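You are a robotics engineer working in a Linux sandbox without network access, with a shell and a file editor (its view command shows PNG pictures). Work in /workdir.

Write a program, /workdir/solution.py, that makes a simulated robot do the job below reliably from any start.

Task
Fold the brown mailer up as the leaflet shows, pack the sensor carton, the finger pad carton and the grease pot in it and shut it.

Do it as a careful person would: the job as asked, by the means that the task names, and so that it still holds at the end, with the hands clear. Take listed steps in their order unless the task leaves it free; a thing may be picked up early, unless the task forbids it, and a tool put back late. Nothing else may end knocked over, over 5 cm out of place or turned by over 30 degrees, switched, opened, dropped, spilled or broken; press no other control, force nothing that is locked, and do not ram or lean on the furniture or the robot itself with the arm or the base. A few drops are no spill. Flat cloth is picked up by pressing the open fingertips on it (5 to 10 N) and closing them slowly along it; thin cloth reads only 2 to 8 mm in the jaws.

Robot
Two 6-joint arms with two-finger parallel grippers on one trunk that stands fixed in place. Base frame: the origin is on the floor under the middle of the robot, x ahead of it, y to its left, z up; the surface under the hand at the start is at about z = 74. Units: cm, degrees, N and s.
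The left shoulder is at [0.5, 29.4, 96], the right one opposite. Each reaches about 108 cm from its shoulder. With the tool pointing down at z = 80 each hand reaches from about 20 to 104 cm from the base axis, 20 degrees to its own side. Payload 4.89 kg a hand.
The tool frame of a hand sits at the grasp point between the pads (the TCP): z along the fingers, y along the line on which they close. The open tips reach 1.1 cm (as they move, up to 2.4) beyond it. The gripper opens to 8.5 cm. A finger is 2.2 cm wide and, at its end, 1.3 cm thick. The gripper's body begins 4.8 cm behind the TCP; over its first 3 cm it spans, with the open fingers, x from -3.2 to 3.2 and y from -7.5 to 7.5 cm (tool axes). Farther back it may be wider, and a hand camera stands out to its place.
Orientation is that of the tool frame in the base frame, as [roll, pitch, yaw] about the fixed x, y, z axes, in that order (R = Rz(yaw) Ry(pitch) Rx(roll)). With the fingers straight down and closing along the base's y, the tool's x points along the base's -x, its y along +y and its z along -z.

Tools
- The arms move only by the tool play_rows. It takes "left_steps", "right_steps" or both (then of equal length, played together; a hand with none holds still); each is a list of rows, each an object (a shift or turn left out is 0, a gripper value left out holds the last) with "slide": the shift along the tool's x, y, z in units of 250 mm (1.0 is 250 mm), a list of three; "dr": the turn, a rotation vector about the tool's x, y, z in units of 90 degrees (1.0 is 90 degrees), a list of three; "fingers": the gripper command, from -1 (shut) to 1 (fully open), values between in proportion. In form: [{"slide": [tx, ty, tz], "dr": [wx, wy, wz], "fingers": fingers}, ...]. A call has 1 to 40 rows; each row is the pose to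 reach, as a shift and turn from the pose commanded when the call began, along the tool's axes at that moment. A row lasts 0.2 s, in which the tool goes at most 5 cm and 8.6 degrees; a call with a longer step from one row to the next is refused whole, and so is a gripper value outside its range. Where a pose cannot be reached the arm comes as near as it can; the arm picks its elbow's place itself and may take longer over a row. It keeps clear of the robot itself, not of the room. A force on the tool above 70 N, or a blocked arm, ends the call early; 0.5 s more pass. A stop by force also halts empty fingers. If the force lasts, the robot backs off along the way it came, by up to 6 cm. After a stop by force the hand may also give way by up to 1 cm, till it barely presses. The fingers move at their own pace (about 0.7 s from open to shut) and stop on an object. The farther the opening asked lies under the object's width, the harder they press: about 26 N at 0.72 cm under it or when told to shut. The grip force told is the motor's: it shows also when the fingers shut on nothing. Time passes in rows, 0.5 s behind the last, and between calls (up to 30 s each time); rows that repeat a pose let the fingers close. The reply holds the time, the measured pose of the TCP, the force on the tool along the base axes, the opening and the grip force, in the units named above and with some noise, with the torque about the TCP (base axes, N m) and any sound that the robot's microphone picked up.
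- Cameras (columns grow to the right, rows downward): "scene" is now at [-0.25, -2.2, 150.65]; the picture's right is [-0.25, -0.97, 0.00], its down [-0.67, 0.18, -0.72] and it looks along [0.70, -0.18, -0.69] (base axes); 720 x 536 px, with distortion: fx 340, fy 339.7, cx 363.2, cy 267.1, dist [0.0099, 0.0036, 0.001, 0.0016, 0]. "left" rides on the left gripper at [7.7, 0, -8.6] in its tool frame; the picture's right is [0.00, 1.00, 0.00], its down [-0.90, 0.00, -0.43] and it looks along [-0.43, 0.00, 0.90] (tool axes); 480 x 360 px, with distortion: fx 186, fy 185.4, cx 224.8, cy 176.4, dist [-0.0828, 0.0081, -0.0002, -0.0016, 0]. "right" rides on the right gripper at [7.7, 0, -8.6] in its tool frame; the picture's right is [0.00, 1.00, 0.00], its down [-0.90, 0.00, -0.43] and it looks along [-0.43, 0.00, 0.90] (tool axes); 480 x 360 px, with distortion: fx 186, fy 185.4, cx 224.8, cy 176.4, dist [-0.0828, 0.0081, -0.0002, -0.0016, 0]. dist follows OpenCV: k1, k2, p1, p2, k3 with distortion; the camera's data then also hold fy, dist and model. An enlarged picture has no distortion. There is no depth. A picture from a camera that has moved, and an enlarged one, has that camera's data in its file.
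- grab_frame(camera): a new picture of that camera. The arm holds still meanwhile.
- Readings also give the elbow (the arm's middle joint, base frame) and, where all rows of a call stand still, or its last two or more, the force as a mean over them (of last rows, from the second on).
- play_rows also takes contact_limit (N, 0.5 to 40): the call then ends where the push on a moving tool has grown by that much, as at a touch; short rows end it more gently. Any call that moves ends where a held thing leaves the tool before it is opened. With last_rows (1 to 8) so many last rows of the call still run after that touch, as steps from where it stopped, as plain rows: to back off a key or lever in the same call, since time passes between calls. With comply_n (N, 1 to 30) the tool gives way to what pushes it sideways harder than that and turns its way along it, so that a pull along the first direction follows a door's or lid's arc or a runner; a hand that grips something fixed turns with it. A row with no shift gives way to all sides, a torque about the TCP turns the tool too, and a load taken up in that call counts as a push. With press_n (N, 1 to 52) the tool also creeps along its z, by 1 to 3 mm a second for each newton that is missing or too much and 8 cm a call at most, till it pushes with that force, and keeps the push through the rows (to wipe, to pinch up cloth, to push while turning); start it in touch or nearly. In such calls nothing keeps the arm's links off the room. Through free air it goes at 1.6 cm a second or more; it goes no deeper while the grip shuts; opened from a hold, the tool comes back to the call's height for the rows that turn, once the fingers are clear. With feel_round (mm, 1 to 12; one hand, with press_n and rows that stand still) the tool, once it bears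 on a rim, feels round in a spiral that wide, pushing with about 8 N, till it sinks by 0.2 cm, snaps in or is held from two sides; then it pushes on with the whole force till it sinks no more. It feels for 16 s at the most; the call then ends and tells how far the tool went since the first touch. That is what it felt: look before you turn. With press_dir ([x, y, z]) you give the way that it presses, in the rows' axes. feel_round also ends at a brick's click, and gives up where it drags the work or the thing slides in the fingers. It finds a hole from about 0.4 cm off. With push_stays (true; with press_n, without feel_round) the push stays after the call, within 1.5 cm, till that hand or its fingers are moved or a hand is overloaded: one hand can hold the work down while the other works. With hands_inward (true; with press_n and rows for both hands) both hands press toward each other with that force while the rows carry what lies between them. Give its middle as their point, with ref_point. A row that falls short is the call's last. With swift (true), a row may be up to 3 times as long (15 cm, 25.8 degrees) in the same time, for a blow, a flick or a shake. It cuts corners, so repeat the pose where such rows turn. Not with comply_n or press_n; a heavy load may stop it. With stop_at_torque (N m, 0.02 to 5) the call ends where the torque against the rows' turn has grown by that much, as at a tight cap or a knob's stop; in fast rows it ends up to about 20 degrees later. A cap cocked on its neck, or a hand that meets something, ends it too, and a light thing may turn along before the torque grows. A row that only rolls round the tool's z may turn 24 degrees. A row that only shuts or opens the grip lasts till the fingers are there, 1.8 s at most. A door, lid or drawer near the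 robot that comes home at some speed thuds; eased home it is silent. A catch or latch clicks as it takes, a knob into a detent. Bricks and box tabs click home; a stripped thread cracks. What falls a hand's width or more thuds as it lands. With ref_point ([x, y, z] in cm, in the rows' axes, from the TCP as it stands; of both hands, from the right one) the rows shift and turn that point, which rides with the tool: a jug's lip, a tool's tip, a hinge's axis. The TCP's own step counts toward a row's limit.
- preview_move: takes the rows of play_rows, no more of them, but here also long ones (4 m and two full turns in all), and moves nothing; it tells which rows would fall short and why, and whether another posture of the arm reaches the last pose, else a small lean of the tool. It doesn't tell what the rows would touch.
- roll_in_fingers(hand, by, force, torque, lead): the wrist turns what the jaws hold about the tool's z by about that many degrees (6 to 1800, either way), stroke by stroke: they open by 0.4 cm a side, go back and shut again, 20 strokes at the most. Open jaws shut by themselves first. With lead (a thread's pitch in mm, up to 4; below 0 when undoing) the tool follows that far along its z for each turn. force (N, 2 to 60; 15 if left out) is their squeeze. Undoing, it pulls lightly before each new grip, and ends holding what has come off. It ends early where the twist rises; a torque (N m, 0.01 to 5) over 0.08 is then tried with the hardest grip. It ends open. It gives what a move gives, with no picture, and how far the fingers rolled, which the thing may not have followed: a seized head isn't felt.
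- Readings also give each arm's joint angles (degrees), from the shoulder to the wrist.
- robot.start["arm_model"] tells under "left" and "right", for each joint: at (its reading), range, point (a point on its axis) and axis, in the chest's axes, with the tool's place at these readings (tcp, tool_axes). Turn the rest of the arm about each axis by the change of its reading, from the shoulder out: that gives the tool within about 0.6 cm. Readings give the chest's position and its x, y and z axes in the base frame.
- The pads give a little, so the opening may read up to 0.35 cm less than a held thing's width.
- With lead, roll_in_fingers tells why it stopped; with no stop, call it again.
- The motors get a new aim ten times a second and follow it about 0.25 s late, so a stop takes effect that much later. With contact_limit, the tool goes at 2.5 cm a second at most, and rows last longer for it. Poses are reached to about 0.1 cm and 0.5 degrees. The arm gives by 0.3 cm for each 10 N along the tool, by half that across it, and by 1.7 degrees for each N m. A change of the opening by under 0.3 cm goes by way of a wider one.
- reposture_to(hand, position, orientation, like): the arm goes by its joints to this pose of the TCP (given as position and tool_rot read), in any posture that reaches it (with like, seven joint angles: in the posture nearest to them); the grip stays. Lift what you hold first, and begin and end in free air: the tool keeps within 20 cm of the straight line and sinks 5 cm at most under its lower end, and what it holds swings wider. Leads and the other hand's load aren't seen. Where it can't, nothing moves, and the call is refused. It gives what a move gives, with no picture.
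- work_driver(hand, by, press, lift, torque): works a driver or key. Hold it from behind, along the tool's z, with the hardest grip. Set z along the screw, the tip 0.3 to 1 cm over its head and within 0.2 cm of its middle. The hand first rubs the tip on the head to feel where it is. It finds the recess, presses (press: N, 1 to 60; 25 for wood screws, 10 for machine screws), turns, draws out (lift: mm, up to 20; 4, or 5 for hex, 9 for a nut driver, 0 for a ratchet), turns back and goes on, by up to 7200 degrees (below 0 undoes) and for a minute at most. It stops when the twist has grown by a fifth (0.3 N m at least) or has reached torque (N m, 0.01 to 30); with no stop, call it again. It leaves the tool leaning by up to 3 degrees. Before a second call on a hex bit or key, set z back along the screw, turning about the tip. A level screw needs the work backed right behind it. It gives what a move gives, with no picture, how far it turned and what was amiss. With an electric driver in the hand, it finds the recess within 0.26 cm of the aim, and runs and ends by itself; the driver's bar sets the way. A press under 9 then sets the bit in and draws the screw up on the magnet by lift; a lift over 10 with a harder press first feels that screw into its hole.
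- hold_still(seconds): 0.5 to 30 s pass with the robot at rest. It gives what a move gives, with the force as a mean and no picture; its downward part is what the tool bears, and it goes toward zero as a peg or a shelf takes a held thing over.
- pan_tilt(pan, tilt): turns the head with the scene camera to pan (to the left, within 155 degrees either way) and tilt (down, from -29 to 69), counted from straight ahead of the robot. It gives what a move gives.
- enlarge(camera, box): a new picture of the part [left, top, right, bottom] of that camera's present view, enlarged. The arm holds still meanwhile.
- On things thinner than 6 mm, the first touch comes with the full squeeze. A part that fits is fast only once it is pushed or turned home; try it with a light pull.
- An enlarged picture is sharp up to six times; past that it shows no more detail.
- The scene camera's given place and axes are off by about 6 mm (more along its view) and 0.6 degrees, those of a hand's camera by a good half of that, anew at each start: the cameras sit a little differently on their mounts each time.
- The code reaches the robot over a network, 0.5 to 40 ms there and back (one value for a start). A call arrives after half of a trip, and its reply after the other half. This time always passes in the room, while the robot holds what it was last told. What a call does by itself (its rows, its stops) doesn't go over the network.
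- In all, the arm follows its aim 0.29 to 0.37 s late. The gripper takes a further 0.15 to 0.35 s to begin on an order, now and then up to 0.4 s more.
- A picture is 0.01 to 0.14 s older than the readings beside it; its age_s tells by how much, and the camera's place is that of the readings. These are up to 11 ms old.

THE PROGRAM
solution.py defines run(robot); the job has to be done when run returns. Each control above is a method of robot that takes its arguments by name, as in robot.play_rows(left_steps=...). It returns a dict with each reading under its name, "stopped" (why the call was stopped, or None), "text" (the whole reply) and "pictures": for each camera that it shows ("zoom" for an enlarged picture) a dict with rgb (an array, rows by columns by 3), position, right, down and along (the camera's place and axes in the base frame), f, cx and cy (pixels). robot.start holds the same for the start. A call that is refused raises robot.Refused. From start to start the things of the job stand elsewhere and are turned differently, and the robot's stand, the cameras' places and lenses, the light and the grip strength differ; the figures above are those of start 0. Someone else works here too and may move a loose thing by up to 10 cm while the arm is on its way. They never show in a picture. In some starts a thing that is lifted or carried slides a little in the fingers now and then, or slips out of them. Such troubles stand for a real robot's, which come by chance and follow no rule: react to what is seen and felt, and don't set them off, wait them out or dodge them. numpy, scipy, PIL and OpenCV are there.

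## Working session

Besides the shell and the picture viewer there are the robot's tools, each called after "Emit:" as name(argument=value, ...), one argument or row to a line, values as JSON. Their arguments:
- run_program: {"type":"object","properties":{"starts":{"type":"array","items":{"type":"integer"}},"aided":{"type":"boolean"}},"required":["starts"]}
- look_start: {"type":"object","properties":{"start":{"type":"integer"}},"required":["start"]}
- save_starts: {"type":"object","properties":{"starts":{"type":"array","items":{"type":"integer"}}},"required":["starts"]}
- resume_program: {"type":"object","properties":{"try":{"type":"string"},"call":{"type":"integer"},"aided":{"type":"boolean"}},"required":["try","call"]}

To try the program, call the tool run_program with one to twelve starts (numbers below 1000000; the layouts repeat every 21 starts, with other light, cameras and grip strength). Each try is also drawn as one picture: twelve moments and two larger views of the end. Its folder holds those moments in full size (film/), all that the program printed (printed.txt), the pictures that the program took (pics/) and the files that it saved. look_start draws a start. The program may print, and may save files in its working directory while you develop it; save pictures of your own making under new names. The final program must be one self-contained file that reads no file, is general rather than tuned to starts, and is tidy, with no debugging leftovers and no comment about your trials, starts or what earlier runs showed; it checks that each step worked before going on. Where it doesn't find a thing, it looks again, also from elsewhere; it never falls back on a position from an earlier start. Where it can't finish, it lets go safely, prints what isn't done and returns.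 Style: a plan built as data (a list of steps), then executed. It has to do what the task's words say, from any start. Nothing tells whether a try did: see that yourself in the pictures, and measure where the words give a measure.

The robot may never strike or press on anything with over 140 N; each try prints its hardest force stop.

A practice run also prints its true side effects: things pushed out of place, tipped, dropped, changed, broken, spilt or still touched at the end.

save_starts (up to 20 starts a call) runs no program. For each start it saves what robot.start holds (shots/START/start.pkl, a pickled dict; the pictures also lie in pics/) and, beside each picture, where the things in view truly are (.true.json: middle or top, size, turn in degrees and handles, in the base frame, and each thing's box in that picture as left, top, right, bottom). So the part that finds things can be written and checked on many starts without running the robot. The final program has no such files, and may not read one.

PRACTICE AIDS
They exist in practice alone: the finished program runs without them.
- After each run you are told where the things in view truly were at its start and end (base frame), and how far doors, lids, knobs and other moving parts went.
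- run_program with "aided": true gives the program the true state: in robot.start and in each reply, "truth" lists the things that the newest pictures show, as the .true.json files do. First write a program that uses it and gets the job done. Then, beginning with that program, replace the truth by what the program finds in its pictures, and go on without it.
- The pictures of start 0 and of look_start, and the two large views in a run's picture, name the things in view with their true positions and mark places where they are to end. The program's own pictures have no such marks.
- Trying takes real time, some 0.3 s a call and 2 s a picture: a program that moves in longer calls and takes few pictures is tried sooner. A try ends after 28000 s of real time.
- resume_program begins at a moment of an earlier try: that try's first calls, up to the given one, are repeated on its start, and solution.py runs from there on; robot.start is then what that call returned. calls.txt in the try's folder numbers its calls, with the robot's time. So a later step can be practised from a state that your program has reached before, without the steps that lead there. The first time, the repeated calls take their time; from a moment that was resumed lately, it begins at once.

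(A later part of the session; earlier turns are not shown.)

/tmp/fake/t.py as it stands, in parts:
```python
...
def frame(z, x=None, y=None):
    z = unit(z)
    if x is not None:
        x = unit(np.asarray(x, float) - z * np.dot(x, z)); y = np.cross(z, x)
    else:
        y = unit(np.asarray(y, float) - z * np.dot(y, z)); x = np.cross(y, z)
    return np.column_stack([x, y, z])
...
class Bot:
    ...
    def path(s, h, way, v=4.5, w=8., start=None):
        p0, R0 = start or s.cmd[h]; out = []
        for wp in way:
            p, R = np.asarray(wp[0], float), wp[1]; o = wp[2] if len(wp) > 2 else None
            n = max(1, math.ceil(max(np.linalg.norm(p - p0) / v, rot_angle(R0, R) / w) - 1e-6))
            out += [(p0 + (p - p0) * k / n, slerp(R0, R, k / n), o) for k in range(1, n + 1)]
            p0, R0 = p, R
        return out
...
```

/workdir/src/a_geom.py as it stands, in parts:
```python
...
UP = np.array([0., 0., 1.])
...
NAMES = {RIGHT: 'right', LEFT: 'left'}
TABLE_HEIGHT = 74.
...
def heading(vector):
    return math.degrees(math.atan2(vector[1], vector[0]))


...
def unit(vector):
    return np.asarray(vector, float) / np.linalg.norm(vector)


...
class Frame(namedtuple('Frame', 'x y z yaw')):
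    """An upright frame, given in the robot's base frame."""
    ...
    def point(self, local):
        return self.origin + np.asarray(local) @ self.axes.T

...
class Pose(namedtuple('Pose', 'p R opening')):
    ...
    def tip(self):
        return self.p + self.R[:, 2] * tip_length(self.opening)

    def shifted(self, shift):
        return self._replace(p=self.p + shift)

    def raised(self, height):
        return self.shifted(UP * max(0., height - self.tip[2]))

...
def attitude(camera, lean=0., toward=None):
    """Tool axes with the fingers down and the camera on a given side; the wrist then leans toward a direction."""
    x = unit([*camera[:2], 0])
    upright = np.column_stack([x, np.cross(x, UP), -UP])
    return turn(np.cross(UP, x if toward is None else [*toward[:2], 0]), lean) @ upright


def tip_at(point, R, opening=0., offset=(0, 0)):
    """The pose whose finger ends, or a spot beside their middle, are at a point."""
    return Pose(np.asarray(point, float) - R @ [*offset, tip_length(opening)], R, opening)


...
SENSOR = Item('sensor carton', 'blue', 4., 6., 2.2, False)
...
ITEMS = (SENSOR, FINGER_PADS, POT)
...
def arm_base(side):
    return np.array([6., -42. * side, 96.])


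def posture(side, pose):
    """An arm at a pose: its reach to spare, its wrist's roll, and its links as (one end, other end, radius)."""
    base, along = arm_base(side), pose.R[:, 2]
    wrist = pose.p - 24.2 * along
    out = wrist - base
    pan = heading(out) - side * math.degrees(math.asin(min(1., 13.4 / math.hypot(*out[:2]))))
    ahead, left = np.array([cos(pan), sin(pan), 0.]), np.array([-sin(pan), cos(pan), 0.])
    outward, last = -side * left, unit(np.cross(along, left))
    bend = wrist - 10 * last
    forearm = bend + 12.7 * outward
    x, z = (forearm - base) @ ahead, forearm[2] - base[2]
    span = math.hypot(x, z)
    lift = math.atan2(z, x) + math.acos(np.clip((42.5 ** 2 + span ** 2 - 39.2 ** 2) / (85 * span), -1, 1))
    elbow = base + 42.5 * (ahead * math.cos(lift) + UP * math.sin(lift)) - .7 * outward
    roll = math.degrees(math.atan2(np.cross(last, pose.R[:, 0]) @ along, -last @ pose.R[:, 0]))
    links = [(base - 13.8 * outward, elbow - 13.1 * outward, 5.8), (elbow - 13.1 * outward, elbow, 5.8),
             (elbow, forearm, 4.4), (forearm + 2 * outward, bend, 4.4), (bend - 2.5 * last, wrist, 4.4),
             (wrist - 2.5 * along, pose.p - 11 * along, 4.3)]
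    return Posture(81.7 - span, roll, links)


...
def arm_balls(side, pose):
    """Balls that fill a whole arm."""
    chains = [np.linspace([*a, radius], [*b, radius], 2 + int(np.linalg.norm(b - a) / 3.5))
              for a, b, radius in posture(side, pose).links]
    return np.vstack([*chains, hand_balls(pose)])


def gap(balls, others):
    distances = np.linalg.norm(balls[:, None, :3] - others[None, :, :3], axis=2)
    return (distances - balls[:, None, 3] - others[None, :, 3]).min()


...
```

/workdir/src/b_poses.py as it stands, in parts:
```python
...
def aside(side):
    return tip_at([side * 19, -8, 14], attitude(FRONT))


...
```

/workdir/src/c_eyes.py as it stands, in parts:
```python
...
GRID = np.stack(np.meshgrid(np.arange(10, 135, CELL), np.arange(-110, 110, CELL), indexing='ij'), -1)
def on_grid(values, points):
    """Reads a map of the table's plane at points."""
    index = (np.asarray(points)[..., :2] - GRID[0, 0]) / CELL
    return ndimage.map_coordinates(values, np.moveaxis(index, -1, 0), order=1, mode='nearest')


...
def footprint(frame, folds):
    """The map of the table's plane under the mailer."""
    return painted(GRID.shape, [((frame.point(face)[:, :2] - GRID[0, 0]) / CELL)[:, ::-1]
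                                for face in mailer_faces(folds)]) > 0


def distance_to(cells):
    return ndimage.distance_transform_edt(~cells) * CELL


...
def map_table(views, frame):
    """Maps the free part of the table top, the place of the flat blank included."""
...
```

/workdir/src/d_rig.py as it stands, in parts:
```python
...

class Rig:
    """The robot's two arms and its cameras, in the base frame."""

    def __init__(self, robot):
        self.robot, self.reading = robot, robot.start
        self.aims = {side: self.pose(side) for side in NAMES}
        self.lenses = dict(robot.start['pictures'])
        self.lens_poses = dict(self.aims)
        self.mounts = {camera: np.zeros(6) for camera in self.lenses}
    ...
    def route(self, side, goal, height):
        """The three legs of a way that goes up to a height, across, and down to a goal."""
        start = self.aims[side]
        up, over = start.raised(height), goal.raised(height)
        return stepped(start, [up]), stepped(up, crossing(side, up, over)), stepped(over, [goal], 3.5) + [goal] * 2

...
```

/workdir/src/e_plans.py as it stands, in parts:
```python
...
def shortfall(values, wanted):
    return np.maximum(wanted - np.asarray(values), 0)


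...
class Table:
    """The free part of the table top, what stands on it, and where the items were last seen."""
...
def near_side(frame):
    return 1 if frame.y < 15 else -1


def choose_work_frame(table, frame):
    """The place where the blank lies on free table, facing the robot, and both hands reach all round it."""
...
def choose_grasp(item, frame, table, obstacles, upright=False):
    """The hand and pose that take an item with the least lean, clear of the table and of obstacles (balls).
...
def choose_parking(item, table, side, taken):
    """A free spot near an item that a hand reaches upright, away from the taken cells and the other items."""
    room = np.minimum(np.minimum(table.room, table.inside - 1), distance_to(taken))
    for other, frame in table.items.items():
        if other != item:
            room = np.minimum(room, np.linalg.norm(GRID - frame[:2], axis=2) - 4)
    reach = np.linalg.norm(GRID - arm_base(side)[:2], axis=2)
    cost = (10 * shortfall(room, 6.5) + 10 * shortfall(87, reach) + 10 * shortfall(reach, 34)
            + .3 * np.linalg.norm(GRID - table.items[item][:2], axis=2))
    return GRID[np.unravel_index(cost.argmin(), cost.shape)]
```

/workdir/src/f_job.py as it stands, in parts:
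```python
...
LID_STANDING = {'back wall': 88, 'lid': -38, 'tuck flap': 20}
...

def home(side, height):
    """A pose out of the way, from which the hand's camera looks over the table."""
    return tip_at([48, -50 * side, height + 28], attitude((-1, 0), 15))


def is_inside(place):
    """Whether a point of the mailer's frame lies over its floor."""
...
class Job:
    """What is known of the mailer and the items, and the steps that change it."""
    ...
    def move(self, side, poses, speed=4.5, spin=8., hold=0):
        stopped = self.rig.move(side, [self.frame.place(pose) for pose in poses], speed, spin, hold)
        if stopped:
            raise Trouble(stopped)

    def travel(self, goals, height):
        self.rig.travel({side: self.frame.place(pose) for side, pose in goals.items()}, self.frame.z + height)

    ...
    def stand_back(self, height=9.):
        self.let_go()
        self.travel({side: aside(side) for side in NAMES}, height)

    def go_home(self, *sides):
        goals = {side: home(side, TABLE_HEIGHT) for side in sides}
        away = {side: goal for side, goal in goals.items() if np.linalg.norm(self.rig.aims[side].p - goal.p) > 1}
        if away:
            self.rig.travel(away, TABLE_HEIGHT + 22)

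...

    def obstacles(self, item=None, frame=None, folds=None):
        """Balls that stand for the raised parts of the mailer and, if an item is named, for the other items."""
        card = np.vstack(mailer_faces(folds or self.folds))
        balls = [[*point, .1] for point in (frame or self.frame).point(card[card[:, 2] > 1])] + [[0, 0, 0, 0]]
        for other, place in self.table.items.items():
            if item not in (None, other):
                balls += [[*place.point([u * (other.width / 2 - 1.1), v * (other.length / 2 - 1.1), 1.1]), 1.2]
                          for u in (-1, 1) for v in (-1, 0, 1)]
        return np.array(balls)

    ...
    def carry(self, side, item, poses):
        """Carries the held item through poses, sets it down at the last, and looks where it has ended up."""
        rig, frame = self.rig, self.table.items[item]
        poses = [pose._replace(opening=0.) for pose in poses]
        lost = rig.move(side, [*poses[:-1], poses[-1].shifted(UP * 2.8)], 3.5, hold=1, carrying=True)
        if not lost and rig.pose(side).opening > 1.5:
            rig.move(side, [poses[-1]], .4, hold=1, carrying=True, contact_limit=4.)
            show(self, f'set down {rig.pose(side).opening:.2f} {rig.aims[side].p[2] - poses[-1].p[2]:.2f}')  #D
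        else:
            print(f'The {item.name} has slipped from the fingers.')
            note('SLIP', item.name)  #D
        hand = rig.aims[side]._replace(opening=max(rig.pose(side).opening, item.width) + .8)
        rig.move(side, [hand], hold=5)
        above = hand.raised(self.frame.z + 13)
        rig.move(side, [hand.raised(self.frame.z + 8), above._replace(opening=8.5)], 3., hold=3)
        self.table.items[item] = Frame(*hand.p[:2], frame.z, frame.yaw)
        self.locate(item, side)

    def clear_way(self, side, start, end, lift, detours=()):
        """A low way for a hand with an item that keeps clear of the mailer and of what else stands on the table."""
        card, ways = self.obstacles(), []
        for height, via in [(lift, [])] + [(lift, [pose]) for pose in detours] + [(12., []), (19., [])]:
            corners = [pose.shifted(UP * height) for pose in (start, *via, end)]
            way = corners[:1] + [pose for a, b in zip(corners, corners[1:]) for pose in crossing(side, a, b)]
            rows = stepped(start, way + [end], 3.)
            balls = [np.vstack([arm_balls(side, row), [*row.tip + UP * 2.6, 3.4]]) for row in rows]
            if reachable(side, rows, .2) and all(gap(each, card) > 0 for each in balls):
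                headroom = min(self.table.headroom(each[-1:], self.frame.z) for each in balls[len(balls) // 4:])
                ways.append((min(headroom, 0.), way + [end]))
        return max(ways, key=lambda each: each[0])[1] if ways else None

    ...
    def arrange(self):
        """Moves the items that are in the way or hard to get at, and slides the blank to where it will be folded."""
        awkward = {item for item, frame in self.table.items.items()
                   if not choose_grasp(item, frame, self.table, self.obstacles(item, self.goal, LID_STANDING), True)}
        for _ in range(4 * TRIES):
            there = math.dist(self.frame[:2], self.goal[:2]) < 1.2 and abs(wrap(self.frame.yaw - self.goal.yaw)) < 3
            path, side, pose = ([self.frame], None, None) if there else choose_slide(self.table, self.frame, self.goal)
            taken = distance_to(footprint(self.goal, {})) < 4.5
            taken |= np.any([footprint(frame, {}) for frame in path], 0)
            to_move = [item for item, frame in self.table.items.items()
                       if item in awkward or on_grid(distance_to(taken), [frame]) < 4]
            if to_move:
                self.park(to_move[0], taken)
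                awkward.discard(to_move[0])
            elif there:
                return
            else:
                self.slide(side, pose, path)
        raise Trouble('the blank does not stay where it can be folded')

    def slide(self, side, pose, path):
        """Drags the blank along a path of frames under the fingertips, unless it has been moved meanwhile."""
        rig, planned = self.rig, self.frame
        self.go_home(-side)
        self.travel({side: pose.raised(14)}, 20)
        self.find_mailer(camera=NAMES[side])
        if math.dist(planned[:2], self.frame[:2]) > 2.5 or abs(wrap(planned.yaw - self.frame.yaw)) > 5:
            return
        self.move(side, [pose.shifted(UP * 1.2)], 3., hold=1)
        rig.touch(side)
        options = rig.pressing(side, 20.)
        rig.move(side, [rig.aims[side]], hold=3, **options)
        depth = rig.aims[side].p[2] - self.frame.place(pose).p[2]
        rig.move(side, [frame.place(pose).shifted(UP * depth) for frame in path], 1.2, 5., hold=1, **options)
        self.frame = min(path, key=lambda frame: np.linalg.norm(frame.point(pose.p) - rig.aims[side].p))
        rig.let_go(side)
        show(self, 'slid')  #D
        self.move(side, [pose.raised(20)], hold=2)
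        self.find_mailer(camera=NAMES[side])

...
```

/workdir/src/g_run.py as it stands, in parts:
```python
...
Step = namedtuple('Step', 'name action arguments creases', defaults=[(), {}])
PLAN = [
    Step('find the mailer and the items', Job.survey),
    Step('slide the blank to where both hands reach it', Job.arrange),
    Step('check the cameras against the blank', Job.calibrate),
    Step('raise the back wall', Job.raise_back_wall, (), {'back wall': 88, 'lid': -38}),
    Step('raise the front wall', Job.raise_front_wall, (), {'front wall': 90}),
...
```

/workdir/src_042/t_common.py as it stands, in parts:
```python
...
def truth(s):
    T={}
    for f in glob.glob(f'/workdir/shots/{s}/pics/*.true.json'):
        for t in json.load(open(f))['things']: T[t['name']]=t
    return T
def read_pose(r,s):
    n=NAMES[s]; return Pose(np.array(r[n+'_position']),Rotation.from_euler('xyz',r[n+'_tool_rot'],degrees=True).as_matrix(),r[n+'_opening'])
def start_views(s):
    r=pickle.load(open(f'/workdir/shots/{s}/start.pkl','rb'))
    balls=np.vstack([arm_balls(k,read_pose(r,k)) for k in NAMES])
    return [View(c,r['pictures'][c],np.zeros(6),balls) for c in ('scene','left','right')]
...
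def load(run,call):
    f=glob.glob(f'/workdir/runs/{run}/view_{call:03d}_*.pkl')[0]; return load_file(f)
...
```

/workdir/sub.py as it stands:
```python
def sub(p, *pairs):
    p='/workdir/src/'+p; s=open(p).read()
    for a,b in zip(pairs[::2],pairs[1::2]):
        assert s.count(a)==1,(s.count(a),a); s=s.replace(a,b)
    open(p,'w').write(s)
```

```bash
cd /workdir && cat > src/t9.py <<'EOF'
exec(open('/workdir/src/g_run.py').read())
def note(*a): pass
show=noted=seen=sighted=ended=note; feel=[]
def unsafe(rig, paths):
    poses = dict(rig.aims); g = 99
    for k in range(max(map(len, paths.values()))):
        poses.update({side: path[k] for side, path in paths.items() if k < len(path)}); g = min(g, gap(*(arm_balls(s, p) for s, p in poses.items())))
    print('  UNSAFE gap', round(g, 1), [(s, round(min(posture(s, p).spare for p in v), 1), round(max(abs(posture(s, p).roll) for p in v))) for s, v in paths.items()])
class Fake:
    class Refused(Exception): pass
    def __init__(me,s):
        me.start=pickle.load(open(f'/workdir/shots/{s}/start.pkl','rb')); me.r=dict(me.start,text='',stopped=None); me.held=None; me.n=0
    def play_rows(me,**k):
        me.r=dict(me.r,stopped=None,text='click'); me.n+=1
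        for sd,h in NAMES.items():
            rows=k.get(h+'_steps')
            if not rows: continue
            assert len(rows)<=40
            P=read_pose(me.r,sd); a=np.zeros(3); Q=Rotation.identity()
            for row in rows:
                q=Rotation.from_rotvec(np.array(row['dr'])*np.pi/2)
                assert np.linalg.norm(np.array(row['slide'])-a)*25<=5.001,'long'; assert (Q.inv()*q).magnitude()<=np.radians(8.601)
                a=np.array(row['slide']); Q=q
                if 'fingers' in row: me.r[h+'_opening']=(row['fingers']+1)*4.25
            if k.get('contact_limit')==3.: a=a*.4; me.r['stopped']='touch'
            p=P.p+P.R@(a*25); me.r[h+'_position']=p.tolist(); me.r[h+'_tool_rot']=(Rotation.from_matrix(P.R)*Q).as_euler('xyz',degrees=True).tolist()
            me.r[h+'_wrist_force']=[0,0,k.get('press_n',0)]
            o=me.r[h+'_opening']
            if me.held and me.held[0]==sd:
                _,it,loc,dy=me.held; N=read_pose(me.r,sd)
                if o>it.width+.3: me.held=None
                else: me.r[h+'_opening']=it.width
                me.items[it]=Frame(*(N.p+N.R@loc)[:2],74.,heading(N.R[:,1])+dy)
            elif o<.1 and P.opening>4:
                for it,f in me.items.items():
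                    if math.dist(f[:2],p[:2])<3.5 and p[2]<78: me.held=(sd,it,P.R.T@(f.origin-p),f.yaw-heading(P.R[:,1])); me.r[h+'_opening']=it.width
        return me.r
    def hold_still(me,**k): return me.r
class J(Job):
    def find_mailer(self,*a,**k): pass
    def expect(self,a): self.folds.update(a)
    def calibrate(self): self.stand_back(20)
    def pinch(self,side,poses,speed=4.5,hold=3): self.move(side,poses,speed,hold=hold)
    def force(self,side): return np.array([side*5.,0,5]) if self.step.startswith('raise and') else np.array([0,5.*(1 if 'back' in self.step else -1),0])
    def sight(self,item,*a):
        f=self.rig.robot.items[item]
        if self.step.startswith('push') and item.name in self.step:
            self.k=getattr(self,'k',0)+1
            if self.k%2==0: f=self.rig.robot.items[item]=Frame(*self.frame.point([5.5*(1 if item is SENSOR else -1),.4,0]),self.frame.yaw)
        self.table.items[item]=f; return True
    def park(self,item,taken):
        a=self.table.items[item]; Job.park(self,item,taken); print(f' park{self.idx}:{item.name[0]}{math.dist(a[:2],self.table.items[item][:2]):.0f}',end='')
fit_mailer=lambda v,f,folds,**k:(f,folds,1.)
Rig.grab=lambda self,c:None
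import traceback
for s in [int(a) for a in sys.argv[1:]] or STARTS[:21]:
    V=start_views(s); T=truth(s); m=T['brown mailer']; F=Frame(*m['centre'][:2],74.,m['yaw']); t0=time.time()
    items={it:Frame(*T[it.name]['centre'][:2],74.,T[it.name]['yaw']) for it in ITEMS}
    fake=Fake(s); fake.items=dict(items); job=J(fake); job.go_home(*NAMES); job.frame=F; job.near=near_side(F); job.table=Table(map_table(V,F),items); job.goal=choose_work_frame(job.table,F)
    print(s,end='')
    for job.idx,step in list(enumerate(PLAN))[1:]:
        job.step=step.name
        try: getattr(job,step.action.__name__)(*step.arguments); job.expect(step.creases)
        except Trouble as t: print('  TROUBLE',step.name,t,[f.name for f in traceback.extract_tb(t.__traceback__)][1:]); break
    print(' calls',fake.n,f'{time.time()-t0:.0f}s',flush=True)
EOF
(./ot t9.py 0 1 2 3 4 5 6 7 8 9 10 > /tmp/a.txt 2>&1 &  ./ot t9.py 11 12 13 14 15 16 17 18 19 20 > /tmp/b.txt 2>&1; wait); cat /tmp/a.txt /tmp/b.txt | cut -c1-220
```

```text
0 park1:s10 park1:f22 park1:g26  UNSAFE gap 8.4 [(-1, -1.5, 34)]
  TROUBLE pack the finger pad carton the arms cannot take that way ['pack', 'pick', 'go_home', 'travel', 'play']
 calls 190 13s
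1 park1:s56 park1:f57 park1:g12 calls 270 11s
2 park1:g30 calls 255 8s
3 park1:s8 park1:f60 park1:g20 calls 273 16s
4 park1:f18 park1:g9 calls 264 10s
5 park1:f7 park1:g15 calls 264 9s
6 park1:s6 park1:f64 park1:g10 calls 272 11s
7 park1:f17 park1:g21 calls 265 15s
8  UNSAFE gap 33.7 [(1, -0.7, 58)]
  TROUBLE slide the blank to where both hands reach it the arms cannot take that way ['arrange', 'park', 'park', 'pick', 'travel', 'play']
 calls 1 2s
9 park1:f67  UNSAFE gap -1.3 [(-1, 4.4, 110)]
  TROUBLE slide the blank to where both hands reach it the arms cannot take that way ['arrange', 'park', 'park', 'pick', 'go_home', 'travel', 'play']
 calls 9 5s
10 park1:s19 park1:g10 calls 263 9s
11 park1:f4 park1:g22 calls 263 16s
12 park1:g10 calls 255 8s
13 park1:f10 park1:g27 calls 265 13s
14 park1:g12 calls 254 8s
15 park1:s10 park1:f27 park1:f0 park1:f0 park1:f0 park1:f0 park1:f0 park1:f0 park1:f0 park1:f0 park1:f0 park1:f0  TROUBLE slide the blank to where both hands reach it the blank does not stay where it can be folded ['arra
 calls 97 37s
16 park1:s76 park1:f11 park1:g23 calls 275 14s
17 park1:g48 calls 255 9s
18 park1:f18 park1:f0 park1:f0 park1:f0 park1:f0 park1:f0 park1:f0 park1:f0 park1:f0 park1:f0 park1:f0 park1:f0  TROUBLE slide the blank to where both hands reach it the blank does not stay where it can be folded ['arran
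 calls 97 21s
19 park1:s6 park1:f13 park1:g23 calls 274 13s
20  UNSAFE gap 33.7 [(-1, -1.3, 39)]
  TROUBLE slide the blank to where both hands reach it the arms cannot take that way ['arrange', 'park', 'park', 'pick', 'travel', 'play']
 calls 1 3s
```

```bash
cd /workdir && python3 - <<'EOF'
from sub import sub
sub('d_rig.py',
"""class Rig:""","""def lifted(side, pose, height):
    \"\"\"A pose raised to a height, and drawn in toward the arm's base as far as its reach demands.\"\"\"
    pose = pose.raised(height)
    inward = unit((arm_base(side) - pose.p) * (1, 1, 0))
    return pose.shifted(inward * 1.1 * max(0., 1. - posture(side, pose).spare))


class Rig:""",
"up, over = start.raised(height), goal.raised(height)","up, over = lifted(side, start, height), lifted(side, goal, height)")
sub('e_plans.py',
"""    cost = (10 * shortfall(room, 6.5) + 10 * shortfall(87, reach) + 10 * shortfall(reach, 34)
""","""    cost = (10 * shortfall(room, 6.5) + 10 * shortfall(87, reach) + 10 * shortfall(reach, 34)
            + 3 * shortfall(np.linalg.norm(GRID - home(-side).p[:2], axis=2), 35)
""")
sub('f_job.py',
'''def home(side, height):
    """A pose out of the way, from which the hand's camera looks over the table."""
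    return tip_at([48, -50 * side, height + 28], attitude((-1, 0), 15))


''','',
"home(side, TABLE_HEIGHT)","home(side)",
"""        card, ways = self.obstacles(), []
""","""        card, ways = np.vstack([self.obstacles(), arm_balls(-side, self.rig.aims[-side])]), []
""",
"""            corners = [pose.shifted(UP * height) for pose in (start, *via, end)]
""","""            corners = [lifted(side, pose, pose.tip[2] + height) for pose in (start, *via, end)]
""",
"""        above = hand.raised(self.frame.z + 13)
        rig.move(side, [hand.raised(self.frame.z + 8), above._replace(opening=8.5)], 3., hold=3)
""","""        clear, above = (lifted(side, hand, self.frame.z + height) for height in (8, 13))
        rig.move(side, [clear, above._replace(opening=8.5)], 3., hold=3)
""",
'''        """Moves the items that are in the way or hard to get at, and slides the blank to where it will be folded."""
        awkward = {item for item, frame in self.table.items.items()
                   if not choose_grasp(item, frame, self.table, self.obstacles(item, self.goal, LID_STANDING), True)}
''','''        """Moves the items that are in the way, and slides the blank to where it will be folded."""
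        parked = []
''',
'''                       if item in awkward or on_grid(distance_to(taken), [frame]) < 4]
            if to_move:
                self.park(to_move[0], taken)
                awkward.discard(to_move[0])
''','''                       if on_grid(distance_to(taken), [frame]) < (1 if item in parked else 4)]
            if to_move:
                self.park(to_move[0], taken)
                parked.append(to_move[0])
''',
'''    def slide(self, side, pose, path):''','''    def bring_near(self):
        """Moves those items that could not be taken upright once the lid stands in the way."""
        for item in ITEMS:
            if not choose_grasp(item, self.table.items[item], self.table, self.obstacles(item, LID_STANDING), True):
                self.park(item, distance_to(footprint(self.frame, {})) < 4.5)
        self.arrange()

    def slide(self, side, pose, path):''',
"def obstacles(self, item=None, frame=None, folds=None):","def obstacles(self, item=None, folds=None):",
"(frame or self.frame).point(card","self.frame.point(card")
sub('a_geom.py',"""def posture(side, pose):""",'''def home(side):
    """A pose out of the way, from which the hand's camera looks over the table."""
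    return tip_at([48, -50 * side, TABLE_HEIGHT + 28], attitude((-1, 0), 15))


def posture(side, pose):''')
sub('g_run.py',"""    Step('check the cameras""","""    Step('bring the far items near', Job.bring_near),
    Step('check the cameras""")
sub('t9.py',"def calibrate(self): self.stand_back(20)","def calibrate(self):\n        self.travel({-self.near: aside(-self.near).shifted([-self.near * 12, 0, 6])}, 20); self.travel({self.near: tip_at([self.near*2,6,22],attitude((self.near,0)))},14); self.stand_back()")
EOF
(./ot t9.py 0 1 2 3 4 5 6 7 8 9 10 > /tmp/a.txt 2>&1 &  ./ot t9.py 11 12 13 14 15 16 17 18 19 20 > /tmp/b.txt 2>&1; wait); cat /tmp/a.txt /tmp/b.txt | cut -c1-220
```

```text
0 park1:g50 park2:s10 park2:f14 calls 277 14s
1 park1:g12 park2:s13 park2:f50 calls 272 11s
2 park1:g30 calls 257 8s
3 park1:s8 park1:f17 park1:g10 calls 275 17s
4 park1:g9 park2:f18 calls 266 9s
5 park1:g15 park2:f8 calls 266 9s
6 park1:g9 park2:s6 park2:f16 calls 274 10s
7 park1:g21 park2:f17 calls 267 13s
8 park1:s43 park1:g8 park2:f7 calls 275 10s
9 park1:g11 park2:f11 calls 266 10s
10 park1:g10 park2:s11 calls 266 9s
11 park1:f4 park1:g22 calls 265 16s
12 park1:g10 calls 257 8s
13 park1:g27 park2:f10 calls 267 11s
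14 park1:g12 calls 256 8s
15 park1:g31 park2:s10 park2:f22 calls 275 13s
16 park1:s17 park1:f8 park1:g17 calls 276 13s
17 park1:g48 calls 257 9s
18 park1:g17 park2:f17 calls 267 11s
19 park1:s6 park1:g23 park2:f13 calls 275 11s
20 park1:g17 park2:s4 park2:f7 calls 274 9s
```

```bash
cd /workdir && ./build
```

```text
1881 lines
```

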